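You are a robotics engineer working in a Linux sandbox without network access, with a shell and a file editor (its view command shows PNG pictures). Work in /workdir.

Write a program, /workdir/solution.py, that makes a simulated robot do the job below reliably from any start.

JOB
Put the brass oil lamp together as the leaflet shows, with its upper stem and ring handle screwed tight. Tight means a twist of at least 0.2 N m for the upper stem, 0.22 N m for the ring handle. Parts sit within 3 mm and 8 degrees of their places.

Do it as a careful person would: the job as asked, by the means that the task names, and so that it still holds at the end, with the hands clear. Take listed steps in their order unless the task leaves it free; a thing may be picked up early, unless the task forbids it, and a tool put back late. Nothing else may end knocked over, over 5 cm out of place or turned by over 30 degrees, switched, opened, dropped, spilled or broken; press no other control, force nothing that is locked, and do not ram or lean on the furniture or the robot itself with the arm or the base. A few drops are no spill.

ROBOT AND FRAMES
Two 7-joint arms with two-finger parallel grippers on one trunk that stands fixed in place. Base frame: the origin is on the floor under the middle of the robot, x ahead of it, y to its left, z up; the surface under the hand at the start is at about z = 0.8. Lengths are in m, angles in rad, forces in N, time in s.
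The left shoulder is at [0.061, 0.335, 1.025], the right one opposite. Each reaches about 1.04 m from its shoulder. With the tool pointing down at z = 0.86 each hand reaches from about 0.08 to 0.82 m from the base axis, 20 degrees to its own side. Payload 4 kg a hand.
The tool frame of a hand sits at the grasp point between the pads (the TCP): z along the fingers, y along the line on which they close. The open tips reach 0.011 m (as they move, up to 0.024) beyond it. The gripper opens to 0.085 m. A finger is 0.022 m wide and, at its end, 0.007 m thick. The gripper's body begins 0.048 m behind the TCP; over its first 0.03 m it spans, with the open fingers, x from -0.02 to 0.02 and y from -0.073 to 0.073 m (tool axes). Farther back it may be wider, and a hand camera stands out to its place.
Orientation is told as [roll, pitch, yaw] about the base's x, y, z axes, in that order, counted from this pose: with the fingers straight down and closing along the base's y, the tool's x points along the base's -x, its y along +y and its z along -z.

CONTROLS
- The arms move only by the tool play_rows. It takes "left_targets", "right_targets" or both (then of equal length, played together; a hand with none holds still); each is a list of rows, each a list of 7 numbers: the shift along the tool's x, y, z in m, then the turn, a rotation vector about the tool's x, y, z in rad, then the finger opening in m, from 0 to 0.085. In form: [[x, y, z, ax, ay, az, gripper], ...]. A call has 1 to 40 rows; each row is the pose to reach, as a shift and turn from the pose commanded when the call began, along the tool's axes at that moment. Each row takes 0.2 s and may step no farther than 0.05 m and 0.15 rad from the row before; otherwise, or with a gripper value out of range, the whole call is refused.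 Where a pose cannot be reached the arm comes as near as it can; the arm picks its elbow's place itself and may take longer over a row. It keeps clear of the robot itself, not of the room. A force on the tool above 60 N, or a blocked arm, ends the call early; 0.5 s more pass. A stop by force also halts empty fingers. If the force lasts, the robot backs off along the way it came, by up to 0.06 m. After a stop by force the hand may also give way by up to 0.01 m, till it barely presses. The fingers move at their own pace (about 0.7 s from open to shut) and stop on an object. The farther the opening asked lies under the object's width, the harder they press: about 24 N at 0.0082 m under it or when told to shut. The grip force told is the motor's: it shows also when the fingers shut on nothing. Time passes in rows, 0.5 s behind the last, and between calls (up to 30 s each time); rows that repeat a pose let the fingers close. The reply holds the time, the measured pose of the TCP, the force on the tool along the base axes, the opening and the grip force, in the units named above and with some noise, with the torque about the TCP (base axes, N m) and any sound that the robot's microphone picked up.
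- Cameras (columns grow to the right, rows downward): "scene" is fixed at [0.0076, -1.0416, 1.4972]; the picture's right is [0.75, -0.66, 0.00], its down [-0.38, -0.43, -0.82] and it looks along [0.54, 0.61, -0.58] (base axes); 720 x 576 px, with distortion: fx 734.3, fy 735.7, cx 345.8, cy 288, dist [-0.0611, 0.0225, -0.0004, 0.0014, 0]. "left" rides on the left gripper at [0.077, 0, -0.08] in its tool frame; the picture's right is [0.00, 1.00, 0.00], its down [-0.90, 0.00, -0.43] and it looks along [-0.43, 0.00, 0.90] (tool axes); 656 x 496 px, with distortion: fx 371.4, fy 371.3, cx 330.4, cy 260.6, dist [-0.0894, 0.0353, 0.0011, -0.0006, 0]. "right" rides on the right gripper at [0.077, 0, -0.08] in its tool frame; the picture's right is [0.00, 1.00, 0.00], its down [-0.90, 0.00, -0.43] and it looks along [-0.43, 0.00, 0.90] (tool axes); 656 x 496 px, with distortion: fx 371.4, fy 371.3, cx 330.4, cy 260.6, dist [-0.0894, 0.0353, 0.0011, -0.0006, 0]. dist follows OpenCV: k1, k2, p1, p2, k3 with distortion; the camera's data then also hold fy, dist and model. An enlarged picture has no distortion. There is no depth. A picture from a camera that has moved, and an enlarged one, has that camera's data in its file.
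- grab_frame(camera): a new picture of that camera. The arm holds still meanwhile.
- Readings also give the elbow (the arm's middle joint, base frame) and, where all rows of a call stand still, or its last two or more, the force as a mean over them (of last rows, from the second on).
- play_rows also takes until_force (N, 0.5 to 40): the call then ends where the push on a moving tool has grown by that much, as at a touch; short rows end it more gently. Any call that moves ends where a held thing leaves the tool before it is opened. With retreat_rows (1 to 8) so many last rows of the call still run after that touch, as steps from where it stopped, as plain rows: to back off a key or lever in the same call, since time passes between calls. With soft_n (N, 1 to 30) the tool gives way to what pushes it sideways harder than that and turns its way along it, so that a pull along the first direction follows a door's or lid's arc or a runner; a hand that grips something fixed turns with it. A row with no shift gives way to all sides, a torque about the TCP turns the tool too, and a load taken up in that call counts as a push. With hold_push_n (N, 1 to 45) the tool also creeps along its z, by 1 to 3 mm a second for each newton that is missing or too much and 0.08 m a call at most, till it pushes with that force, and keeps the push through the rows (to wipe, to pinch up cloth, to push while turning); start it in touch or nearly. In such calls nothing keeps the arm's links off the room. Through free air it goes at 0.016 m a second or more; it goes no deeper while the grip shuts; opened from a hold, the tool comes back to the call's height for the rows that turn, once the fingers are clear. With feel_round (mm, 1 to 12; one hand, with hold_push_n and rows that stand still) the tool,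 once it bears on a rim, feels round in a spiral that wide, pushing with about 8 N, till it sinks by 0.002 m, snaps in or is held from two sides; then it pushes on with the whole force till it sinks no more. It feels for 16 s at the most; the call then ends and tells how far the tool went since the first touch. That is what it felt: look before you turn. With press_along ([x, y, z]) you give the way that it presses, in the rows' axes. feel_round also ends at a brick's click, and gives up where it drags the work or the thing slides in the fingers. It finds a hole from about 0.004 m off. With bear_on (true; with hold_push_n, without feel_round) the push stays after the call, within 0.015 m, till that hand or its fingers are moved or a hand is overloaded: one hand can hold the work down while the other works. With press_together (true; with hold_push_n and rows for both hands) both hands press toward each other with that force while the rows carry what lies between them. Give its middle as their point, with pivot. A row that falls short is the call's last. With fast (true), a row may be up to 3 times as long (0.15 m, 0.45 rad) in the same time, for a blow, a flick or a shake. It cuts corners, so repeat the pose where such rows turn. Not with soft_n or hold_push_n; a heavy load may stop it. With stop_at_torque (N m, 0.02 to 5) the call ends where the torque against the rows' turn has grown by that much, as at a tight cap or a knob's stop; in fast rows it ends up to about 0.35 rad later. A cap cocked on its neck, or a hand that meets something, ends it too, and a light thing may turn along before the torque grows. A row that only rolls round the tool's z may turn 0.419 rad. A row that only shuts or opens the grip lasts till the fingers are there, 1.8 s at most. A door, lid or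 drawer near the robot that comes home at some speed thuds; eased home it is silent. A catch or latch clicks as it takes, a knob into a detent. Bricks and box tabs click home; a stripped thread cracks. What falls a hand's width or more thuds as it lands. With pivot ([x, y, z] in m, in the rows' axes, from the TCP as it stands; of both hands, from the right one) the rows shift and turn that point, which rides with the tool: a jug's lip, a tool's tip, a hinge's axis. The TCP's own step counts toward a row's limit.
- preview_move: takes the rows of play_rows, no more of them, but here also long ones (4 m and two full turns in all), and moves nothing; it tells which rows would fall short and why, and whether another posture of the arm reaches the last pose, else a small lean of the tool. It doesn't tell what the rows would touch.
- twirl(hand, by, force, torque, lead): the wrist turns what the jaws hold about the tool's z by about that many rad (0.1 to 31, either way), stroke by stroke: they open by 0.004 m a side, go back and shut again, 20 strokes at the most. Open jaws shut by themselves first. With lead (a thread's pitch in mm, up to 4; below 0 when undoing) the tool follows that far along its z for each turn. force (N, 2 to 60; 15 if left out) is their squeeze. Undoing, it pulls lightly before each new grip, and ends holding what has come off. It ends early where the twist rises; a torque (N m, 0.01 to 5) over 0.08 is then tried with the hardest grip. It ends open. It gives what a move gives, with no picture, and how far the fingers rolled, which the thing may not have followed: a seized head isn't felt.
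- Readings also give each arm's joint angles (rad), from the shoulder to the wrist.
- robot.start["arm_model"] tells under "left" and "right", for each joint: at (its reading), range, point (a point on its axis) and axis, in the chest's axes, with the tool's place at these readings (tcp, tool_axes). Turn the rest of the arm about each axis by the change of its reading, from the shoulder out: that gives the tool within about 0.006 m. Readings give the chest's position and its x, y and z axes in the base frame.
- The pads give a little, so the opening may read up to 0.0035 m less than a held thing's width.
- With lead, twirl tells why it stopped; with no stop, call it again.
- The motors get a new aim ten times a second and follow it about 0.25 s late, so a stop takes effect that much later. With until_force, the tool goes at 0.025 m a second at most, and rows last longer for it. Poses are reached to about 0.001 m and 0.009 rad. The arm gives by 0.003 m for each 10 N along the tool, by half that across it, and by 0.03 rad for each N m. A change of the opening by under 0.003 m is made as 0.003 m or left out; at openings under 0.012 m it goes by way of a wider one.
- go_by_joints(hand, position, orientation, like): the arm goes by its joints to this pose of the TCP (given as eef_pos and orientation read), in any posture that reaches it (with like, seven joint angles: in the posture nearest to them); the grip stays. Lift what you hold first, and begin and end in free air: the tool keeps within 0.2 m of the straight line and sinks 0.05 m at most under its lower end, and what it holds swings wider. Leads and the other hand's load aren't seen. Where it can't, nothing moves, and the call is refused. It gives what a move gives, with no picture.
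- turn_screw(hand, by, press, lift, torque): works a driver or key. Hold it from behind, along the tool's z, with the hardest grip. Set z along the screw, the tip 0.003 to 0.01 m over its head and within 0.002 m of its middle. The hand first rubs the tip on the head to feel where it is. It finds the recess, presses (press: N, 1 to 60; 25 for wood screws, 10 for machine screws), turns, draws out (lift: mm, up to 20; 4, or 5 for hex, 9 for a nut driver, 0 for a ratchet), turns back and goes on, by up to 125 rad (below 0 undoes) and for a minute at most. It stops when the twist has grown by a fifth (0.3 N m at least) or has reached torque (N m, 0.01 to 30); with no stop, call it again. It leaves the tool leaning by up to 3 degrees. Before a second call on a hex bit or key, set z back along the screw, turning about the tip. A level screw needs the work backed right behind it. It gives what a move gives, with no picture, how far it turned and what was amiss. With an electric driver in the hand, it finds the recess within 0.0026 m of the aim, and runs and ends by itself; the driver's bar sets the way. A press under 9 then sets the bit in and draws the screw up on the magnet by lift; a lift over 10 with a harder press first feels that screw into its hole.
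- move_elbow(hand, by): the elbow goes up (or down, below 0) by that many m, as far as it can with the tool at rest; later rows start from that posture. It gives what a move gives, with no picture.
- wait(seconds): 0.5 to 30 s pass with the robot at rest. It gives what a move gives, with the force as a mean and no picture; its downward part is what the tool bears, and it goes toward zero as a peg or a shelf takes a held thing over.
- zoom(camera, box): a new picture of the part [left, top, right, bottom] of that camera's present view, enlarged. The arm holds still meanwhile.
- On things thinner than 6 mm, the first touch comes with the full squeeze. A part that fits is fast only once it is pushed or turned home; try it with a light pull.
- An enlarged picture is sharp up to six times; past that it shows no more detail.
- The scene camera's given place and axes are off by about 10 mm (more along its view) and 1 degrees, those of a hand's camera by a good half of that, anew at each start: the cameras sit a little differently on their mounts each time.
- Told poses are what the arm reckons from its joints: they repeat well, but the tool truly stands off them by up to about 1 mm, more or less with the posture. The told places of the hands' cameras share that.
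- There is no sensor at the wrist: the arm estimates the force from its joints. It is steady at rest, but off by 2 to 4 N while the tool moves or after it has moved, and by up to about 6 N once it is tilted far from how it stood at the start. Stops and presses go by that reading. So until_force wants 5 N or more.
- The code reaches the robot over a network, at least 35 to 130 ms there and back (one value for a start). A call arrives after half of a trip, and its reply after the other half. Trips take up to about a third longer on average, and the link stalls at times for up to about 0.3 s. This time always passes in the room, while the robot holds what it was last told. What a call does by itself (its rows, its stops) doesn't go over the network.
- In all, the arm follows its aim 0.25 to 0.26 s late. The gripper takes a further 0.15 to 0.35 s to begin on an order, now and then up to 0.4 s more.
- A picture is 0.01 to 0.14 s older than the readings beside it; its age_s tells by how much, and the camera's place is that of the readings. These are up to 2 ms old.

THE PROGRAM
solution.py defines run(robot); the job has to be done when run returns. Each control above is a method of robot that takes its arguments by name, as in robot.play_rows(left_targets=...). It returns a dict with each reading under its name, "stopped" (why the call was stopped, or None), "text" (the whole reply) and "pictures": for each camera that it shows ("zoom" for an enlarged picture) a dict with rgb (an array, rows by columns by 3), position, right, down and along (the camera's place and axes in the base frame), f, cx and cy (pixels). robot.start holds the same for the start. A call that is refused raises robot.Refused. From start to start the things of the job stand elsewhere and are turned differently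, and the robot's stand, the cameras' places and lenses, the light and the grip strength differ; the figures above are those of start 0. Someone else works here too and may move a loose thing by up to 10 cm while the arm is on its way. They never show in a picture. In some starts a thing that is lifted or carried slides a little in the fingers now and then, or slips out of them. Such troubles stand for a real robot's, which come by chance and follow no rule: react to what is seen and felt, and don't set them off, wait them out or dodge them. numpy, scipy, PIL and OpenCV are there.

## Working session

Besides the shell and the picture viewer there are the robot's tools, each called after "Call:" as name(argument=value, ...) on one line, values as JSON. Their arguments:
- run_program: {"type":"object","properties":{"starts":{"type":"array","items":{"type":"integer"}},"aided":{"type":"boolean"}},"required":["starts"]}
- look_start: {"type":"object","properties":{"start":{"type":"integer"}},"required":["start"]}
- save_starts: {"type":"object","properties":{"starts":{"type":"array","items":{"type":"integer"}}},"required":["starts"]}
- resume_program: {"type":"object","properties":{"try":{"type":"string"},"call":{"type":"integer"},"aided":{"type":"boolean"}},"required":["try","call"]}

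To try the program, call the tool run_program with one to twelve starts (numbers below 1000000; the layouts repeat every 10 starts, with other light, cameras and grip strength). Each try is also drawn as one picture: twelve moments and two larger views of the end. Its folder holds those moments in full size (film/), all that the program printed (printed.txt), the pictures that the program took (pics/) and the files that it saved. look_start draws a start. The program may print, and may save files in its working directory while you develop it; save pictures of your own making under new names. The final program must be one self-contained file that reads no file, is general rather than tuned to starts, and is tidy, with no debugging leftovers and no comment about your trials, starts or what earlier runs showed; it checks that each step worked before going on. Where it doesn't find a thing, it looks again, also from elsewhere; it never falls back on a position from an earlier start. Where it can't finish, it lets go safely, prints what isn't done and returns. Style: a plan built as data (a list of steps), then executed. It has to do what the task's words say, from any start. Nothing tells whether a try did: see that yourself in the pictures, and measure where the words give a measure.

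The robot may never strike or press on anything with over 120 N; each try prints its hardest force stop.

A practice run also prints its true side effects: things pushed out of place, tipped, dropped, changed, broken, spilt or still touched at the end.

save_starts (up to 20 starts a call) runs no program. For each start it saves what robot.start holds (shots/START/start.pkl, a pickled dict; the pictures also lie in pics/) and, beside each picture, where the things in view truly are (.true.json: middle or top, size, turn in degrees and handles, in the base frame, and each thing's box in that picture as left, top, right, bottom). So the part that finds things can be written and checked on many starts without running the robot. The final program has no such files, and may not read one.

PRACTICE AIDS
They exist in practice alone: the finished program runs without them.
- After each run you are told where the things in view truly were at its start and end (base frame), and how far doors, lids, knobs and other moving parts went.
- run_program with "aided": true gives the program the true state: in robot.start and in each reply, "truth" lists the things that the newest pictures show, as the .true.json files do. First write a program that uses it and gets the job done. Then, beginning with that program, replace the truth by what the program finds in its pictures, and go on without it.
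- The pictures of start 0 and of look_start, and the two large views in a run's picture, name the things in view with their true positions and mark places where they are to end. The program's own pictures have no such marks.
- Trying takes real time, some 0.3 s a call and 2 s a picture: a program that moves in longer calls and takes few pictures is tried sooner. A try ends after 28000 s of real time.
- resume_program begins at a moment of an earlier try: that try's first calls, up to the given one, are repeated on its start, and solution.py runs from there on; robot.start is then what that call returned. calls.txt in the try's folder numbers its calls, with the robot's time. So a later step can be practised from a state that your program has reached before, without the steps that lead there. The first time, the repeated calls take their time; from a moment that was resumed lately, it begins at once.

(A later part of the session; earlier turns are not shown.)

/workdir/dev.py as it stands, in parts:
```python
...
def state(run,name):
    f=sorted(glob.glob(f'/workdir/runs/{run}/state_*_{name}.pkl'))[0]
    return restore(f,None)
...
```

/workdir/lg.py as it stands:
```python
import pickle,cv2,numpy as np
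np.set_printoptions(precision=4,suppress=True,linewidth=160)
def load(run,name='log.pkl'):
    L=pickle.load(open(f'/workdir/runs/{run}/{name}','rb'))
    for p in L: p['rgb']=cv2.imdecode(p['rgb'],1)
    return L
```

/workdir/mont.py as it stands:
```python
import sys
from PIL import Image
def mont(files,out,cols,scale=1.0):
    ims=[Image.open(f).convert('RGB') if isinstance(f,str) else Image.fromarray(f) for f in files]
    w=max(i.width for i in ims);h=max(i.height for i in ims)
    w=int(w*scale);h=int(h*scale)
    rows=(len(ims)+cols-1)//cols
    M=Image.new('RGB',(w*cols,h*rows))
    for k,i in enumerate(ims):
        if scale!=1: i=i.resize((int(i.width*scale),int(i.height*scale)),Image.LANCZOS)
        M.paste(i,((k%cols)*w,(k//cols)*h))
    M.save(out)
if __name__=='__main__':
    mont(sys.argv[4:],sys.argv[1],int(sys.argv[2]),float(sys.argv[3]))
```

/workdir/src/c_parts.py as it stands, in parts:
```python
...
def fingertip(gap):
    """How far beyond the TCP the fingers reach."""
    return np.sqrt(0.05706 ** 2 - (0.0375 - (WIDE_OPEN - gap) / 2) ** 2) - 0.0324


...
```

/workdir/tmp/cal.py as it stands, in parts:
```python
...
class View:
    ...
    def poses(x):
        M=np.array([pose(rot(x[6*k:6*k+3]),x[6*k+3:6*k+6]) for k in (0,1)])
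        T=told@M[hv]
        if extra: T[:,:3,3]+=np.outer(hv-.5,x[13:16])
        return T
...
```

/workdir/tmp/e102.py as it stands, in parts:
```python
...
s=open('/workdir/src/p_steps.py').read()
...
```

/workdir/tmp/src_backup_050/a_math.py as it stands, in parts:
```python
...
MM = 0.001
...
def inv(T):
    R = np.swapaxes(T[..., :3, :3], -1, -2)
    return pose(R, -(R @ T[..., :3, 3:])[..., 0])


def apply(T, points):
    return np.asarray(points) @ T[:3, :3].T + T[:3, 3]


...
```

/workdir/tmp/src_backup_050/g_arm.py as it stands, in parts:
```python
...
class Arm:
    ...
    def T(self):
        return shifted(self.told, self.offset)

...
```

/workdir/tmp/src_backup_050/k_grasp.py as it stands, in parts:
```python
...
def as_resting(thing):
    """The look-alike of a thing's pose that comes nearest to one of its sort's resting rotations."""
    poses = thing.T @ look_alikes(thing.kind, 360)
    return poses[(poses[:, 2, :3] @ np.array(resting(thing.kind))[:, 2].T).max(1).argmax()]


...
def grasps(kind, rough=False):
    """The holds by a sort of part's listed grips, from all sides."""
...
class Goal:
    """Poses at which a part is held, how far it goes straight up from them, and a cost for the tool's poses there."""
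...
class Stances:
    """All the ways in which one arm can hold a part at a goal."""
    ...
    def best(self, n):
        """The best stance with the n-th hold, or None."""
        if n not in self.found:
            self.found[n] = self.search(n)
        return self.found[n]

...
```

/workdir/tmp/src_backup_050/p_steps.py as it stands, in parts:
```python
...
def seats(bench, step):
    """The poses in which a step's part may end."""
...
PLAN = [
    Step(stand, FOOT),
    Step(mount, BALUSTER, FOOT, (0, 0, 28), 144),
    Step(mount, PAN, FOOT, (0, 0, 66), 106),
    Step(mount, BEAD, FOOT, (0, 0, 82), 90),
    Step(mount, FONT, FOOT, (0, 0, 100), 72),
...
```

```bash
cd /workdir && cat src/m_look.py src/o_place.py src/q_run.py src/l_moves.py
```

```text
# ---------------------------------------------------------------- the survey, and close looks at single parts

SURVEY = ((0.52, 0.42, 0, 35), (0.69, 0.40, -25, 30), (0.70, 0.22, 0, 30), (0.61, 0.03, -25, 27),
          (0.50, 0.02, 45, 35), (0.55, 0.20, 80, 15), (0.45, 0.20, 0, 55), (0.56, 0.30, -70, 20))
SURVEY_HEIGHT, PARKED = 0.33, (0.40, 0.45, 0.36)


def survey_poses(bench, arm):
    side = SIDE[arm.hand]
    return [tool_pose((x, y * side, bench.table + SURVEY_HEIGHT), yaw * side * DEG, tilt * DEG) for x, y, yaw, tilt in SURVEY]


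def survey(bench, arms):
    """Pictures the table in pairs from many sides, sets the cameras by that and maps what stands there."""
    for arm in arms.values():
        parked = tool_pose(np.multiply(PARKED, (1, SIDE[arm.hand], 1)) + bench.table * UP, 0, 25 * DEG)
        arm.line(shifted(arm.T, (parked - arm.T)[:3, 3] * (0, 0, 1)), 0.04)
        arm.rest = posture_for(arm, parked)
    firsts, seconds = [], []
    for arm in arms.values():
        make_way(bench, arm.other)
        for tool in survey_poses(bench, arm):
            q = posture_for(arm, tool)
            if q is not None:
                go_evenly(arm, q)
                firsts.append(arm.frame())
                arm.line(arm.T @ pose(p=0.04 * SIDE[arm.hand] * EY), 0.04)
                seconds.append(arm.frame())
                keep(firsts[-1], "survey"), keep(seconds[-1], "survey")  # dev
    bench.table = calibrate(arms, firsts, bench.table)
    for arm in arms.values():
        balance(arm, firsts, bench.table)
    clouds = [stereo_points(a, arms[b.hand].correct(b)) for a, b in zip(firsts, seconds)]
    bench.mats, bench.edge = find_mats(firsts, bench.table), find_edge(clouds, bench.table)
    relief = find_relief(firsts, clouds, bench.table)
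    bench.clutter = clutter_points(bench, relief)
    take_stock(bench, arms, firsts, 4)
    bench.clutter = clutter_points(bench, relief)


def search(bench, arms, lost):
    """Pictures the table anew, strikes off what no longer lies where it did, and looks for all that is missing."""
    wide = []
    for arm in sorted(arms.values(), key=lambda arm: -effort(arm.q, arm.rest)):
        get_ready(bench, arm)
        for tool in survey_poses(bench, arm):
            postures = (posture_for(arm, shifted(tool, rise * UP)) for rise in (0.0, 0.05))
            if look_from(bench, arm, (q for q in postures if q is not None and Space(bench, arm).room(q[None])[0] > Space.MARGIN)):
                wide.append(arm.frame())
                keep(wide[-1], "wide")  # dev
    for thing in bench.loose:
        thing.lost = thing not in [arm.load for arm in arms.values()] and brassiness(thing, wide) < 0.45
        note("brassiness", thing.kind.name, brassiness(thing, wide))  # dev
    bench.drop_lost()
    take_stock(bench, arms, wide, 4, [site_of(thing) for thing in lost if thing.host])


def site_of(thing):
    return Site(thing.middle, max(0.05, thing.kind.shape.radius + 0.012), [thing.kind])


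def find_again(bench, arms, thing):
    """Looks afresh at a thing that may have rolled or toppled."""
    bench.things.remove(thing)
    take_stock(bench, arms, [], 2, [site_of(thing)])


def brassiness(thing, views):
    """How much like brass these views show the place of a thing."""
    points = apply(thing.T, thing.kind.shape.cloud(3 * MM))
    samples = [view.brass[tuple(uv[view.inside(uv)].astype(int).T[::-1])] for view in views for uv in [view.project(points)[0]]]
    brass, shown = np.concatenate(samples).sum(0) + 255.0
    return brass / shown


def get_ready(bench, arm):
    """Clears the way and the sight for an arm that is to look about."""
    make_way(bench, arm.other)
    if not arm.load:
        arm.fingers(WIDE_OPEN)


def take_stock(bench, arms, wide, rounds, hints=()):
    """Has close looks where wide pictures hint at missing parts, and notes those that are there."""
    seen = []
    for _ in range(rounds):
        sites = [next((old for old in seen if np.linalg.norm(old.centre - site.centre) < 8 * MM and site.kinds[0] in old.kinds), site)
                 for site in find_sites(bench, wide, bench.missing)]
        sites = [site for site in (*hints, *sites) if site not in seen or (site.verdict[2] > 0.3 and len(site.views) < 6)]
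        sites = sites[:len(bench.missing) + 1]
        note("sites", len(sites), [k.name for k in bench.missing])  # dev
        examine(bench, arms, sites)
        seen = accept(bench, sites + [site for site in seen if site not in sites])
        if not bench.missing or not sites:
            break


def shows(bench, arm, point, radius):
    """Whether a hand's camera has the ball about a point in its picture, clear of the fingers and of tall things."""
    camera = arm.T @ CAMERA
    x = apply(inv(camera), point)
    fingers = apply(inv(CAMERA), finger_shape(round(arm.gap / MM)).cloud(4 * MM))
    tall = bench.clutter[np.linalg.norm(bench.clutter - point, axis=1) > 2 * radius + 0.03]
    in_the_way = cKDTree(np.linspace(point, camera[:3, 3], 40)).query(tall, distance_upper_bound=0.02)[0] < 0.6 * radius
    return ((np.abs(x[:2]) + radius < x[2] * np.array([0.85, 0.62])).all() and in_the_way.sum() < 6
            and angle_between(fingers, x).min() * x[2] > radius)


def examine(bench, arms, sites):
    """Takes close pictures of each site from sides that are new to it."""
    def novelty(site, towards):
        return np.min([angle_between(towards, view.eye - site.centre) for view in site.views] + [towards[..., 0] + 9], 0)

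    middle = np.mean([T[1, 3] for _, T in bench.mats] or [0.0])
    wanted = {site: max(3, len(site.views) + 2) for site in sites}
    for arm in sorted(arms.values(), key=lambda arm: -effort(arm.q, arm.rest)):
        own = [site for site in sites if (site.centre[1] > middle) == (arm.hand == "left")]
        while own := [site for site in own if len(site.views) < wanted[site]]:
            seed = min(own, key=lambda site: (len(site.views), np.linalg.norm(site.centre - np.mean([s.centre for s in own], 0))))
            had = len(seed.views)
            get_ready(bench, arm)
            look_from(bench, arm, vantages(
                bench, arm, seed.centre, 0.04, (0.33, 0.38, 0.28) if len(own) > 2 else (0.26, 0.32, 0.38),
                lambda towards: 2 * np.abs(towards[:, 2] - 0.72) + 4 * ramp(novelty(seed, towards), 65 * DEG, 15 * DEG)))
            for site in own:
                towards = unit((arm.T @ CAMERA)[:3, 3] - site.centre)
                if shows(bench, arm, site.centre, min(0.5 * site.radius, 0.04)) and novelty(site, towards) > 22 * DEG:
                    site.views.append(arm.zoom(site.centre, site.radius))
                    keep(site.views[-1], "site", centre=site.centre, radius=site.radius, kinds=[k.name for k in site.kinds])  # dev
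            own = [site for site in own if site is not seed or len(site.views) > had]


def zoom_on(arm, points, border=8 * MM):
    """An enlarged picture that holds these points."""
    centre = (points.min(0) + points.max(0)) / 2
    return arm.zoom(centre, 1.1 * np.linalg.norm(points - centre, axis=1).max() + border)


def grounded(bench, kind, R, middle):
    """The pose in which a part so turned rests on the table or mat with its middle over a point."""
    T = pose(R, middle - R @ kind.shape.middle)
    low = apply(T, kind.shape.vertices)
    return shifted(T, UP * (bench.ground(low, 0.0) - low[:, 2]).max())


# ---------------------------------------------------------------- room on the table

RING_TOP, FOOT_ROOM = 0.285, 0.075
YAWS = spin(np.arange(24) * np.pi / 12)


def lamp_spot(bench, arms):
    """A place for the foot on the bare table, near enough for a hand to come straight down on the lamp's top.

    Where the foot stands now will do if that is nearly as good as any.
    """
    y, back = (g.ravel() for g in np.meshgrid(np.arange(-0.16, 0.161, 0.005), np.arange(0.075, 0.26, 0.005)))
    spots = np.c_[np.polyval(bench.edge, y) + back, y, np.full(len(y), bench.table)]
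    away = np.linalg.norm(spots - bench.part(FOOT).T[:3, 3], axis=1)
    cost = np.min([arm.chain.postures(tool_pose(spots + RING_TOP * UP, 0, 0))[1].min(1) for arm in arms.values()], 0)
    cost += 0.6 * ramp(back, 0.11, 0.075) + 2 * np.abs(y - bench.part(FOOT).T[1, 3]) - 0.2 * (away < 4 * MM)
    cost[bench.ground(spots, FOOT.shape.high[0] + 5 * MM) > bench.table] = np.inf
    if len(bench.clutter):
        cost += 5 * ramp(cKDTree(bench.clutter[:, :2]).query(spots[:, :2])[0], 0.2, 0.08) ** 2
    for thing in bench.things:
        if thing.kind is not FOOT:
            room = reach_of(thing, spots)
            cost += 0.6 * (room < FOOT_ROOM) + 0.15 * ramp(room, FOOT_ROOM + 0.03, FOOT_ROOM)
    if np.isinf(cost.min()):
        raise Trouble("the table has no free place for the foot within reach")
    return spots[cost.argmin()]


def reach_of(thing, spots):
    """How near a thing comes to each of these spots, seen from above."""
    return cKDTree(apply(thing.T, thing.kind.shape.cloud(3 * MM))[:, :2]).query(spots[..., :2])[0]


def free_spots(bench, thing, count=4):
    """Level places with room round them where a thing can be put for a while, each with its cost."""
    radius, grid = thing.kind.shape.radius, field_points(0.015).reshape(-1, 2)
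    spots = np.c_[grid, bench.ground(np.c_[grid, grid[:, 0]], radius + 3 * MM)]
    points = np.concatenate([bench.clutter] + [apply(T, shape.cloud(6 * MM)) for shape, T in bench.bodies([thing])[len(bench.mats):]])
    room = np.minimum(cKDTree(points[:, :2]).query(grid)[0], np.linalg.norm(grid - bench.spot[:2], axis=1) - FOOT_ROOM - 0.01) - radius
    inside = spots[:, 0] - np.polyval(bench.edge, spots[:, 1]) - radius
    cost = 2 * ramp(room, 0.07, 0.005) ** 2 + ramp(inside, 0.08, 0.02) + 3 * np.abs(spots[:, 0] - 0.58) + np.linalg.norm(spots - thing.middle, axis=1)
    level = spots[:, 2] == bench.ground(spots, -min(radius + 3 * MM, 0.04))
    cost[(room < 0.005) | (inside < 0.02) | (np.abs(spots[:, 1]) > 0.42) | (spots[:, 0] > 0.8) | ~level] = np.inf
    for _ in range(count):
        if np.isfinite(cost.min()):
            spot = spots[cost.argmin()]
            yield spot, cost.min()
            cost[np.linalg.norm(spots - spot, axis=1) < 0.08] = np.inf


def table_goals(bench, thing):
    """Free places on the table for a thing, with the poses in which it can rest there; the more upright the better."""
    kind = thing.kind
    for spot, cost in free_spots(bench, thing):
        lying = [grounded(bench, kind, R @ turn[:3, :3], spot) for R in resting(kind)[kind is WICK:]
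                 for turn in look_alikes(kind, 1)[:None if kind.turns and abs(R[2, 2]) < 0.99 else 1]]
        poses = np.concatenate([pose(p=spot) @ YAWS @ pose(p=-spot) @ T for T in lying])
        poses = poses[bench.above_ground(poses, kind.shape.vertices) > -1 * MM]
        yield Goal(poses, 0.03, lambda tools, costs=cost + 3 * angle_between(poses[:, :3, 2], UP): costs)


# ---------------------------------------------------------------- carrying out the plan

ATTEMPTS = 7


def get_bearings(bench, arms, step):
    """Frees the hands from tight places, and looks for the parts that have gone astray or that a step needs."""
    for arm in arms.values():
        withdraw(arm)
    lost = bench.drop_lost()
    if lost or step.kind in bench.missing:
        search(bench, arms, lost)


def next_step(bench):
    return next((step for step in PLAN if step not in bench.done), None)


def carry_out(bench, arms):
    """Does the steps in their order; after a setback it goes back to the first one that is not done."""
    setbacks = dict.fromkeys(PLAN, 0)
    while step := next_step(bench):
        try:
            get_bearings(bench, arms, step)
            step = next_step(bench)
            bench.done[step] = step.action(bench, arms, step)
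            bench.tried.clear()
            checkpoint("s%d" % PLAN.index(step), (bench, arms))  # dev
        except Trouble as trouble:
            print(f"Setback ({step}): {trouble}")
            note("SETBACK", step, trouble), checkpoint("trouble", (bench, arms))  # dev
            setbacks[step] += 1
            if setbacks[step] == ATTEMPTS:
                raise


def give_up(bench, arms):
    """Puts down what the hands hold and takes them away."""
    for arm in arms.values():
        with contextlib.suppress(Trouble):
            withdraw(arm)
        for unload in (put_away, put_straight_down):
            with contextlib.suppress(Trouble):
                if arm.load:
                    unload(bench, arm)
        with contextlib.suppress(Trouble):
            if arm.rest is not None:
                make_way(bench, arm)


def run(robot):
    robot = Recorder(robot)  # dev
    bench, readings = Bench(), dict(robot.start)
    arms = {hand: Arm(robot, hand, readings) for hand in HANDS}
    arms["left"].other, arms["right"].other = arms["right"], arms["left"]
    readings.pop("pictures")  # dev
    try:
        survey(bench, arms)
        checkpoint("survey", (bench, arms))  # dev
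        carry_out(bench, arms)
        print("The lamp is together.")
    except Trouble as trouble:
        give_up(bench, arms)
        print(f"Gave up: {trouble}. Not done: {'; '.join(str(step) for step in PLAN if step not in bench.done)}.")


# ---------------------------------------------------------------- getting about and choosing where to look from

OUTLOOKS = tool_pose((0, 0, 0), *np.reshape(np.meshgrid(np.arange(16) * np.pi / 8,
                                                       np.array([-50, -30, -10, 15, 35, 55, 75]) * DEG), (2, -1)))
CLEAR_OF_FINGERS = unit((0, -0.2, 1))


def find_way(space, q):
    """Takes an arm round everything to a posture's tool pose, by a new way whenever it strays; tells whether there was one."""
    arm, goal = space.arm, space.arm.chain.forward(q[None])[0][0]
    for _ in range(4):
        route = space.route(arm.q, q)
        if route is None:
            break
        if all(go_evenly(arm, node) for node in route[1:]) or len(between(arm.T, goal, 0.015)) == 1:
            return True
    return False


def travel(bench, arm, q):
    """Takes an arm to a posture; one that it fails to get to is shunned from then on."""
    try:
        if not find_way(Space(bench, arm), q):
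            raise Trouble("there is no free way for the arm")
    except Trouble as trouble:
        arm.shunned += [] if isinstance(trouble, Slip) else [q]
        raise


def make_way(bench, arm):
    if effort(arm.q, arm.rest) > 0.25:
        travel(bench, arm, arm.rest)


def posture_for(arm, tool):
    """An easy posture near the present one that reaches a pose, or None."""
    (q,), (costs,) = arm.chain.postures(tool[None])
    best = np.argmin(costs + 0.15 * effort(q, arm.q))
    path = arm.chain.follow(q[best], [tool]) if np.isfinite(costs[best]) else None
    return None if path is None else path[-1]


def vantages(bench, arm, centre, radius, distances, worth, without=(), haste=0.35):
    """Free postures in which an arm's camera sees the ball about centre, the best first.

    worth gives a cost for each direction from there to the camera.
    """
    cameras = OUTLOOKS @ CAMERA
    towards, points = -cameras[:, :3, :3] @ CLEAR_OF_FINGERS, bench.cloud([*without, arm.load], 6 * MM) - centre
    along = points @ towards.T
    in_the_way = (along > radius) & (along < max(distances)) & ((points ** 2).sum(1)[:, None] - along ** 2 < (0.8 * radius) ** 2)
    cost = worth(towards) + 3 * np.minimum(in_the_way.sum(0) * (3 * MM / radius) ** 2, 1)
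    tools = np.concatenate([shifted(OUTLOOKS, centre + distance * towards - cameras[:, :3, 3]) for distance in distances])
    q, strain = arm.chain.postures(tools)
    cost = np.concatenate([cost + 0.3 * n for n in range(len(distances))])
    cost += 12 * np.maximum((centre[1] - tools[:, 1, 3]) * SIDE[arm.hand], 0)
    total = strain + haste * effort(q, arm.q) + cost[:, None]
    space = Space(bench, arm)
    for k in np.argsort(total.min(1))[:min(40, np.isfinite(total.min(1)).sum())]:
        path = arm.chain.follow(q[k, total[k].argmin()], tools[k:k + 1])
        if path is not None and space.room(path)[0] > Space.MARGIN:
            yield path[0]


def look_from(bench, arm, postures):
    """Goes to the first of these postures to which there is a free way; tells whether there was one."""
    space = Space(bench, arm)
    return any(find_way(space, q) for q in itertools.islice(postures, 5))


def choose_rest(bench, arm, spot):
    """Has an arm wait from now on at its own side, where its camera watches the lamp at this spot."""
    wanted = unit((-0.3, SIDE[arm.hand], 0.55))
    places = vantages(bench, arm, spot + 0.18 * UP, 0.03, (0.38, 0.42), lambda towards: 4 * angle_between(towards, wanted),
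                      [bench.part(FOOT)], haste=0.0)
    arm.rest = next(places, arm.rest)
```

```bash
cd /workdir && cat src/h_bench.py src/g_arm.py
```

```text
# ---------------------------------------------------------------- what stands on the table, and ways round it

MAT_THICKNESS = 14 * MM
SHADE_BLOCK = Shape(prism(oblong(8, 13.5), 0, 13))
FIELD_ORIGIN, FIELD_SIZE = np.array([0.36, -0.64]), np.array([0.70, 1.28])


class Bench:
    """The table with its mats, the lamp's parts and everything else that is in the way."""

    def __init__(self):
        self.table, self.edge = 0.8, (0.0, 0.0)
        self.mats, self.blocks, self.things = [], [], []
        self.clutter, self.spot, self.done, self.tried = np.empty((0, 3)), None, {}, []

    def part(self, kind):
        return next(thing for thing in self.things if thing.kind is kind)

    @property
    def loose(self):
        return [thing for thing in self.things if thing not in self.done.values()]

    @property
    def missing(self):
        """The sorts of part whose place is not known, once for each piece."""
        return [kind for kind in KINDS for _ in range(kind.count - sum(thing.kind is kind for thing in self.things))]

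    def add(self, thing):
        """Notes a part, and the block that holds it if it is a standing shade."""
        self.things.append(thing)
        T = pose(spin(heading(thing.T))[:3, :3], (*thing.T[:2, 3], self.table + MAT_THICKNESS))
        known = any(np.linalg.norm((block - T)[:2, 3]) < 0.01 for _, block in self.blocks)
        if thing.kind is SHADE and thing.T[2, 2] > 0.95 and not known:
            self.blocks.append((SHADE_BLOCK, T))

    def move(self, part, T):
        """Notes where a part stands; those that it bears go with it."""
        for thing in self.things:
            if thing.host is part:
                self.move(thing, T @ inv(part.T) @ thing.T)
        part.T = T

    def slide_lamp(self, by):
        foot = self.part(FOOT)
        self.move(foot, shifted(foot.T, by * (1, 1, 0)))

    def trimmed(self, point, trim):
        """This bench with the clutter, whose outline errs on the large side, set back from a point by trim."""
        bench = copy.copy(self)
        bench.clutter = self.clutter + trim * unit((self.clutter - point) * (1, 1, 0))
        return bench

    def drop_lost(self):
        """Strikes off the parts that have gone astray and the steps done with them; gives those parts."""
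        lost = [thing for thing in self.things if thing.lost]
        self.things = [thing for thing in self.things if not thing.lost]
        self.done = {step: thing for step, thing in self.done.items() if thing not in lost}
        return lost

    def ground(self, points, border=3 * MM):
        """The height of the table or mat under these points."""
        unseen = (np.abs(points[..., 1]) > FIELD_SIZE[1] / 2) | (points[..., 0] > FIELD_ORIGIN[0] + FIELD_SIZE[0] - 0.05)
        height = self.table + np.where(points[..., 0] > np.polyval(self.edge, points[..., 1]) - 0.02, 0.33 * unseen, -0.15)
        for shape, T in self.mats:
            over = (np.abs(apply(inv(T), points)[..., :2]) < shape.high[:2] + border).all(-1)
            height[over] = self.table + MAT_THICKNESS
        return height

    def bodies(self, without=()):
        return self.mats + self.blocks + [thing.body for thing in self.things if thing not in without]

    def cloud(self, without=(), cell=3 * MM):
        bodies = self.bodies(without)[len(self.mats):]
        y = np.arange(-0.6, 0.6, 0.01)
        edges = [np.c_[np.polyval(self.edge, y) - 0.01, y, self.table + 0 * y]]
        edges += [apply(T, shape.edge_at[shape.edge_at[:, 2] > 0.013][::2]) for shape, T in self.mats]
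        return np.concatenate([self.clutter, *edges] + [apply(T, shape.cloud(cell)) for shape, T in bodies])

    def above_ground(self, tools, points):
        """For each tool pose, how high the lowest of these points of the tool stands."""
        at = points @ np.swapaxes(tools[:, :3, :3], 1, 2) + tools[:, None, :3, 3]
        return (at[..., 2] - self.ground(at)).min(1)


class Space:
    """The free space round one arm, as the bench stands now."""
    MARGIN = 22 * MM

    def __init__(self, bench, arm):
        self.bench, self.arm = bench, arm
        self.points = np.concatenate([bench.cloud([arm.load], 6 * MM), self.of_arm(arm.other, arm.other.q)])
        self.tree = cKDTree(self.points)
        self.load = apply(arm.hold, arm.load.kind.shape.cloud(8 * MM)) if arm.load else np.empty((0, 3))
        self.gap = max(arm.gap, arm.grip)
        self.headroom = max((kind.height for kind in bench.missing), default=0.0)

    @staticmethod
    def of_arm(arm, q, spare=0.0):
        """Points round an arm and its hand, with room to spare."""
        shell = unit([d for d in itertools.product((-1, 0, 1), repeat=3) if any(d)])
        links = arm.chain.spine(q[None])[0][:, None] + (0.075 + spare) * shell
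        hand = apply(arm.chain.forward(q[None])[0][0], hand_corners(WIDE_OPEN))[::3, None] + (0.035 + spare) * shell[::2]
        return thin_out(np.concatenate([links.reshape(-1, 3), hand.reshape(-1, 3)]), 0.015)

    def distance(self, points, most):
        return np.minimum(self.tree.query(points, distance_upper_bound=most)[0], most).min(-1, initial=most)

    def rooms(self, q):
        """How far hand, load and arm stay from the things and from the ground, in rows with a column for each posture."""
        tools, spine = self.arm.chain.forward(q)[0], self.arm.chain.spine(q)
        load = self.load @ np.swapaxes(tools[:, :3, :3], 1, 2) + tools[:, None, :3, 3]
        return np.array([hand_room(tools, self.gap, self.points), self.distance(load, 0.03),
                         self.bench.above_ground(tools, np.r_[hand_corners(self.gap), self.load]) - self.headroom,
                         self.distance(spine, 0.1) - 0.06, (spine[..., 2] - self.bench.ground(spine)).min(1) - 0.06])

    def room(self, q):
        return self.rooms(q).min(0)

    def raised(self, q):
        """Postures with the tool drawn back or lifted from where it is at q, and drawn in as far as the reach asks."""
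        chain = self.arm.chain
        T = chain.forward(q[None])[0][0]
        inward = unit((apply(chain.chest, chain.shoulder) - T[:3, 3]) * (1, 1, 0))
        rises = self.bench.table + np.array([0.12, 0.2, 0.3, 0.4]) - T[2, 3]
        for shift in [-0.06 * T[:3, 2], 0.04 * UP, *np.outer(rises[rises > 0.05], UP)]:
            for back in (0.0, 0.04, 0.09, 0.16):
                path = chain.follow(q, between(T, shifted(T, shift + back * inward), 0.06))
                if path is not None and np.isfinite(chain.strain(path[-1])):
                    yield path[-1]
                    break

    def scattered(self, start, goal, count=6000):
        """Postures strewn ever wider round the straight way from start to goal, clear of the trunk and over the table."""
        chain, chance = self.arm.chain, np.random.default_rng(len(self.arm.trail))
        q = start + (goal - start) * chance.random((count, 1)) + chance.normal(0, np.linspace(0.3, 0.8, count)[:, None], (count, 7))
        tools, _, joints = chain.forward(q)
        within = (np.abs(tools[:, :3, 3] - (0.6, 0.25 * chain.side, self.bench.table + 0.35)) < (0.28, 0.35, 0.25)).all(1)
        return q[np.isfinite(chain.strain(q)) & within & (joints[:, 5, 0] > 0.25) & (joints[:, 3, 1] * chain.side > 0.2)][:400]

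    def route(self, start, goal):
        """Postures from start to goal between which the joints may go evenly, or None."""
        chain = self.arm.chain
        ends = chain.forward(np.array([start, goal]))[0][:, :3, 3]
        rooms = self.rooms(np.array([start, goal]))[:, None]
        at_ends = np.minimum(rooms, np.maximum(rooms.min(0), 8 * MM)) - 3 * MM
        widening = 0.1 + 0.3 * ramp(at_ends, 0, -20 * MM)

        def advance(a, b):
            """The last posture with room round it on the way from a to b; near the ends less room will do."""
            q = np.linspace(a, b, 3 + int(np.abs(b - a) @ (30, 30, 25, 25, 14, 14, 5)))
            away = np.linalg.norm(chain.forward(q)[0][:, None, :3, 3] - ends, axis=-1)
            needed = np.minimum((at_ends + widening * away).min(2), self.MARGIN)
            for first in range(1, len(q), 12):
                tight = (self.rooms(q[first:first + 12]) < needed[:, first:first + 12]).any(0)
                if tight.any():
                    return q[max(first + tight.argmax() - 2, 0)]
            return b

        def grow(tree, target):
            way = min(tree, key=lambda way: effort(way[-1], target))
            tree.append([*way, advance(way[-1], target)])
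            return tree[-1]

        def shortened(way):
            far = next(k for k in range(len(way) - 1, 0, -1) if k == 1 or advance(way[0], way[k]) is way[k])
            return [way[0], *(shortened(way[far:]) if far < len(way) - 1 else way[-1:])]

        if advance(start, goal) is goal:
            return [start, goal]
        trees = [[[end]] + [[end, q] for q in self.raised(end) if advance(end, q) is q] for end in (start, goal)]
        for out, home in sorted(itertools.product(*trees), key=lambda pair: way_length(pair[0] + pair[1][::-1]))[1:]:
            if advance(out[-1], home[-1]) is home[-1]:
                return out + home[::-1]
        for target in (*self.raised((start + goal) / 2), *self.arm.trail[:-7:-1], *self.scattered(start, goal)):
            for side in (0, 1):
                grown = grow(trees[side], target)
                met = grow(trees[1 - side], grown[-1])
                if met[-1] is grown[-1]:
                    return shortened((grown + met[-2::-1])[::1 - 2 * side])
        return None


def way_length(postures):
    return sum(effort(a, b) + 0.3 for a, b in zip(postures, postures[1:]))


def effort(a, b):
    """A measure of the way between postures."""
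    return np.linalg.norm((b - a) * (1, 1, 1, 1, 0.7, 0.7, 0.5), axis=-1)


def go_evenly(arm, goal):
    """Takes the arm towards a posture with all joints moving evenly; tells whether it has kept to that way."""
    start = arm.q
    arm.trail.append(start)
    pieces = int(np.ceil(np.abs(goal - start) @ (1, 1, 1, 1, 0.6, 0.6, 0.2) / 2.5))
    for q in np.linspace(start, goal, pieces + 1)[1:]:
        hop(arm, q)
        if effort(arm.q, q) > 0.4:
            note("strayed", arm.q - q)  # dev
            return False
    return True


def hop(arm, q):
    """Goes to a posture by rows if they lead there as well, else by the joints."""
    tools = arm.chain.forward(np.linspace(arm.q, q, 3 + int(10 * np.abs(q - arm.q).sum())))[0]
    tools = shifted(tools, arm.T[:3, 3] - tools[0, :3, 3])
    by_rows = arm.chain.follow(arm.q, tools[1::3]) if np.abs(q - arm.q).max() < 0.9 else None
    if by_rows is None or np.abs(by_rows[-1] - q).max() > 0.2:
        with contextlib.suppress(Refusal):
            return arm.swing_to(q)
    arm.rows(spaced(tools))


def spaced(tools, step=0.03, turn=0.11):
    """Poses along a path, as far apart as a row may go."""
    D = inv(tools[:-1]) @ tools[1:]
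    length = np.maximum(np.linalg.norm(D[:, :3, 3], axis=1) / step, np.linalg.norm(rotvec(D[:, :3, :3]), axis=1) / turn)
    total = np.r_[0, np.cumsum(length + 1e-6)]
    at = np.linspace(0, total[-1], int(total[-1]) + 2)[1:]
    return pose(Slerp(total, Rotation.from_matrix(tools[:, :3, :3]))(at).as_matrix(),
                np.stack([np.interp(at, total, tools[:, k, 3]) for k in range(3)], 1))


# ---------------------------------------------------------------- one arm of the robot

class Trouble(Exception):
    """A move or a check went wrong."""


class Slip(Trouble):
    """The held thing has left the fingers."""


class Refusal(Trouble):
    """The robot would not do as it was told, and has not moved."""


TOOL_DOWN = np.diag([-1.0, 1.0, -1.0])
LOST_HOLD = "left the tool"


def tool_pose(p, yaw, tilt):
    """The tool leaning toward the heading yaw by tilt, with its camera on the upper side."""
    R = spin(np.add(yaw, np.pi))[..., :3, :3] @ TOOL_DOWN @ rot(np.multiply.outer(tilt, EY))
    return pose(R, p)


def between(A, B, step, turn=0.12):
    """Evenly spaced poses on the straight way from A to B, without A."""
    shift, twist = B[:3, 3] - A[:3, 3], rotvec(B[:3, :3] @ A[:3, :3].T)
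    count = int(max(1, np.ceil(np.linalg.norm(shift) / step), np.ceil(np.linalg.norm(twist) / turn)))
    share = np.arange(1, count + 1)[:, None] / count
    return pose(rot(share * twist) @ A[:3, :3], A[:3, 3] + share * shift)


class Arm:
    def __init__(self, robot, hand, readings):
        self.robot, self.hand, self.readings = robot, hand, readings
        chest = pose(np.array(readings["chest axes"]).T, readings["chest position"])
        self.chain = Chain(readings["arm_model"][hand], chest, SIDE[hand])
        self.lens = {key: readings["pictures"][hand][key] for key in ("f", "cx", "cy", "dist")}
        self.mount, self.camera_offset, self.offset = np.eye(4), np.zeros(3), np.zeros(3)
        self.grip, self.gain = WIDE_OPEN, np.ones(3, np.float32)
        self.trail, self.shunned = [], []
        self.load = self.hold = self.origin = self.stance = self.other = self.rest = None

    def read(self, name):
        return np.array(self.readings[f"{self.hand}_{name}"])

    @property
    def told(self):
        return pose(Rotation.from_euler("xyz", self.read("orientation")).as_matrix() @ TOOL_DOWN, self.read("eef_pos"))

    @property
    def T(self):
        return shifted(self.told, self.offset)

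    @property
    def q(self):
        return self.read("joint angles")

    @property
    def gap(self):
        return float(self.read("finger_gap"))

    @property
    def body(self):
        return finger_shape(round(self.gap / MM), None), self.T

    @property
    def roll_left(self):
        """How far the last joint can still roll the tool clockwise."""
        return self.chain.limit[6, 1] - self.q[6] * np.sign(self.chain.axes[6] @ self.chain.home[:3, 2])

    def call(self, control, **arguments):
        """Uses a control, and checks that nothing has stopped it but what was asked to."""
        try:
            reply = getattr(self.robot, control)(**arguments)
        except self.robot.Refused as refusal:
            raise Refusal(f"{control} was refused: {refusal}") from None
        self.readings.update({key: value for key, value in reply.items() if key != "pictures"})
        stopped, thing = reply.get("stopped") or "", self.load
        if thing:
            thing.T = self.T @ self.hold
            if LOST_HOLD in stopped or (self.gap < 2 * MM and thing.kind is not SHADE):
                self.load, thing.lost = None, True
                raise Slip(f"the {thing.kind.name} slipped out of the fingers")
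        if stopped and LOST_HOLD not in stopped and not {"until_force", "stop_at_torque", "feel_round"} & set(arguments):
            raise Trouble(f"the {self.hand} arm was stopped: {stopped}")
        return reply

    def play(self, steps, **options):
        """Plays rows of shifts and turns; tells whether a touch or a twist ended them."""
        rows = np.c_[steps, np.full(len(steps), self.grip)].tolist()
        stopped = self.call("play_rows", **{f"{self.hand}_targets": rows}, **options)["stopped"]
        return bool(stopped) and LOST_HOLD not in stopped

    def rows(self, tools, **options):
        """Takes the tool through these poses; tells whether a touch stopped it."""
        for first in range(0, len(tools), 40):
            D = inv(tools[first - 1] if first else self.T) @ tools[first:first + 40]
            if self.play(np.c_[D[:, :3, 3], rotvec(D[:, :3, :3])], **options):
                return True
        if np.linalg.norm((tools[-1] - self.T)[:3, 3]) > 12 * MM:
            raise Trouble(f"the {self.hand} arm fell short")
        return False

    def line(self, goal, step=0.02, **options):
        return self.rows(between(self.T, goal, step), **options)

    def roll(self, by, step, **options):
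        """Turns the tool about its own axis; tells whether a twist stopped it."""
        angles = np.linspace(0, by, 1 + int(np.ceil(abs(by) / step)))[1:]
        return self.play(np.outer(angles, (0, 0, 0, 0, 0, 1)), **options)

    def fingers(self, opening):
        opening = float(np.clip(opening, 0, WIDE_OPEN))
        if opening != self.grip:
            self.grip = opening
            self.play(np.zeros((1, 6)))
            if self.readings["stopped"]:
                self.play(np.zeros((1, 6)))

    def swing_to(self, q):
        """Goes by the joints to this posture."""
        T = self.chain.forward(q[None])[0][0]
        angles = Rotation.from_matrix(T[:3, :3] @ TOOL_DOWN).as_euler("xyz")
        self.call("go_by_joints", hand=self.hand, position=T[:3, 3].tolist(), orientation=angles.tolist(), like=q.tolist())

    def correct(self, view):
        view.T = shifted(view.told @ self.mount, self.camera_offset + self.offset)
        view.tool, view.gain = shifted(view.told_tool, self.offset), self.gain
        return view

    def frame(self):
        picture = self.call("grab_frame", camera=self.hand)["pictures"][self.hand]
        return self.correct(View(picture, self.hand, self.gap, self.told))

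    def zoom(self, centre, radius):
        """An enlarged picture of the ball about centre."""
        lens, size = self.lens, np.array([656, 496])
        x = apply(inv(self.T @ CAMERA @ self.mount), centre)
        uv = x[:2] / max(x[2], 0.03)
        spread = min(uv @ uv, 1.5)
        uv = uv * (1 + lens["dist"][0] * spread + lens["dist"][1] * spread ** 2) * lens["f"] + (lens["cx"], lens["cy"])
        half = np.clip(lens["f"] * radius / max(x[2], 0.03), 41, 248) * size / size[1]
        uv = np.clip(uv, half, size - half)
        box = np.r_[uv - half, uv + half].round().astype(int).tolist()
        picture = self.call("zoom", camera=self.hand, box=box)["pictures"]["zoom"]
        return self.correct(View(picture, self.hand, self.gap, self.told))
```

```bash
cd /workdir && cat tmp/t71.py && python3 -m tmp.t71 050_start86 s13 ring; cat tmp/ed.py; cat tmp/all.sh; cat tmp/t41.py
```

```text
from dev import *
import dev
from tmp.sim import ready
run,name,kind=sys.argv[1:4]
b,arms=state(run,name)
step=[s for s in PLAN if s.kind and kind in s.kind.name and s.action is mount][0]
t=[t for t in b.things if t.kind is step.kind and not t.host][0]
print(t.T,b.table)
tr=best_transfer(b,arms,t,grasps(t.kind),[Goal(seats(b,step),(step.depth+14)*MM,poor_sight)])
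print(describe(tr)); print((tr.hold*1).round(4)); print(tr.pick.tool.round(4))
print('clear',b.above_ground(tr.pick.tool[None],hand_corners(tr.width)))
for w,c,lo,hi in t.kind.grips:
    x,y,z=apply(inv(tr.hold),np.outer(np.linspace(lo,hi,5)*MM,UP)).T
    print(w,c,(x/MM).round(1),((fingertip(w*MM)-z)/MM).round(1))
[[-0.0659 -0.2    -0.9776  0.7201]
 [-0.9978  0.0086  0.0655 -0.2786]
 [-0.0046  0.9798 -0.2002  0.8291]
 [ 0.      0.      0.      1.    ]] 0.8003058189041456
right 4.39 w22 | tilt 12 az -2 camz -0.20 open 40 c 1.38 | tilt 90 az 60 camz 1.00 open 40 c 0.88
[[-0.      1.     -0.      0.    ]
 [ 0.      0.      1.     -0.0223]
 [ 1.      0.     -0.      0.0085]
 [ 0.      0.      0.      1.    ]]
[[-0.9776  0.0659  0.2     0.7073]
 [ 0.0655  0.9978 -0.0086 -0.2778]
 [-0.2002  0.0046 -0.9798  0.8493]
 [ 0.      0.      0.      1.    ]]
clear [0.0097]
22 90 [-5.5 -3.5 -1.5  0.5  2.5] [2. 2. 2. 2. 2.]
22 0 [-6.5 -4.5 -2.5 -0.5  1.5] [2. 2. 2. 2. 2.]
6.4 90 [37.5 39.2 41.  42.8 44.5] [2.3 2.3 2.3 2.3 2.3]
def sub(path, a, b):
    path = "/workdir/src/" + path + ".py"
    s = open(path).read()
    assert s.count(a) == 1, (path, s.count(a), a)
    open(path, "w").write(s.replace(a, b))
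def cut(path, first, upto, new):
    """replace from the text `first` up to (not including) `upto` (None = the end)"""
    path = "/workdir/src/" + path + ".py"
    s = open(path).read()
    assert s.count(first) == 1, (path, s.count(first), first)
    i = s.index(first); j = len(s) if upto is None else s.index(upto, i + 1)
    open(path, "w").write(s[:i] + new + s[j:])
#!/bin/bash
cd /workdir; export OMP_NUM_THREADS=1 OPENBLAS_NUM_THREADS=1
(python3 -m tmp.sim ${1:-01234} $3 > tmp/a.txt 2>&1 & python3 -m tmp.sim ${2:-56789} $3 > tmp/b.txt 2>&1; wait); cat tmp/a.txt tmp/b.txt
"""planner-only run from a saved state of batch 036: t41 CHECKPOINT pattern starts..."""
from tmp.sim import *
import tmp.sim as S
dev.Recorder=Sim;Sim.count=0
for s in sys.argv[3:]:
    f=glob.glob(f'runs/{s if "_" in s else "036_start"+s}/state_*_{sys.argv[1]}.pkl')
    if not f: continue
    b,arms=ready(*restore(sorted(f)[-1],None));res,t=go(b,arms)
    print(s,res,'cpu %.0f'%t,'setbacks',sum(l.startswith('SETB') for l in LOG),flush=True)
    print('\n'.join('   '+l for l in LOG if any(p in l for p in sys.argv[2].split('|'))))
```

```bash
cd /workdir && cat > tmp/t72.py <<'E'
from dev import *
import dev
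run,name,kind=sys.argv[1:4]
b,arms=state(run,name)
step=[s for s in PLAN if s.kind and kind in s.kind.name and s.action is mount][0]
t=[t for t in b.things if t.kind is step.kind and not t.host][0]
H=grasps(t.kind);T=as_resting(t)
goal=Goal(seats(b,step),(step.depth+14)*MM,poor_sight)
for arm in [arms['right']]:
    picks=Stances(b,arm,t,Goal(T@H.turns,0.035),H.poses,H.widths)
    places=Stances(b,arm,t,goal,H.poses,H.widths)
    for n in range(len(H.poses)):
        if np.isfinite(picks.bound[n]) and np.isfinite(places.bound[n]) and H.widths[n]>0.01:
            G=H.poses[n]
            x,y,z=apply(inv(G),np.array([[0,0,6*MM]])).T
            p,q=picks.best(n),places.best(n)
            if p or q: print(n,'cost %.2f'%H.costs[n],'dir',G[:3,2].round(2),'x %.1f depth %.1f'%(x[0]/MM,(fingertip(H.widths[n])-z[0])/MM),'pick',p and round(p.cost,2),'place',q and round(q.cost,2))
E
python3 -m tmp.t72 050_start86 s13 ring | awk '{ if ($0 !~ /place None/) print }' | head -60
```

```text
966 cost 0.74 dir [-0.    0.87 -0.5 ] x -0.0 depth 3.5 pick None place 1.14
1091 cost 0.83 dir [-0.    1.    0.09] x -2.5 depth 3.5 pick None place 1.12
1184 cost 0.99 dir [ 0.   -1.    0.09] x 2.5 depth 3.5 pick None place 1.73
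1222 cost 1.04 dir [ 0.   -0.87 -0.5 ] x 0.0 depth 3.5 pick None place 1.74
1355 cost 1.19 dir [-0.    0.98  0.17] x -5.0 depth 3.5 pick None place 0.96
1367 cost 1.20 dir [ 0.   -0.71 -0.71] x -2.5 depth 3.5 pick None place 1.26
1456 cost 1.28 dir [-0.    0.94  0.34] x -5.0 depth 3.5 pick None place 1.75
1588 cost 1.38 dir [-0.    0.77 -0.64] x 2.5 depth 2.0 pick None place 0.88
1720 cost 1.48 dir [-0.    0.91 -0.42] x 0.0 depth 2.0 pick None place 1.01
1964 cost 1.63 dir [-0.  1. -0.] x -2.5 depth 2.0 pick 1.38 place 0.88
1999 cost 1.67 dir [-0.    0.98  0.17] x -2.5 depth 2.0 pick None place 1.73
2097 cost 1.73 dir [ 0.   -0.77 -0.64] x -2.5 depth 2.0 pick None place 1.28
2176 cost 1.76 dir [ 0.   -0.91 -0.42] x 0.0 depth 2.0 pick None place 1.85
2238 cost 1.80 dir [ 0. -1. -0.] x 2.5 depth 2.0 pick 1.08 place 1.78
2245 cost 1.81 dir [ 0.   -0.98  0.17] x 2.5 depth 2.0 pick None place 1.89
2269 cost 1.85 dir [ 0.   -0.57 -0.82] x -5.0 depth 2.0 pick None place 0.98
2297 cost 1.94 dir [-0.    0.97  0.26] x -5.0 depth 2.0 pick None place 1.28
2307 cost 1.95 dir [ 0.   -0.71 -0.71] x -5.0 depth 2.0 pick None place 1.37
2354 cost 2.05 dir [ 0.   -0.97  0.26] x 5.0 depth 2.0 pick None place 1.65
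```

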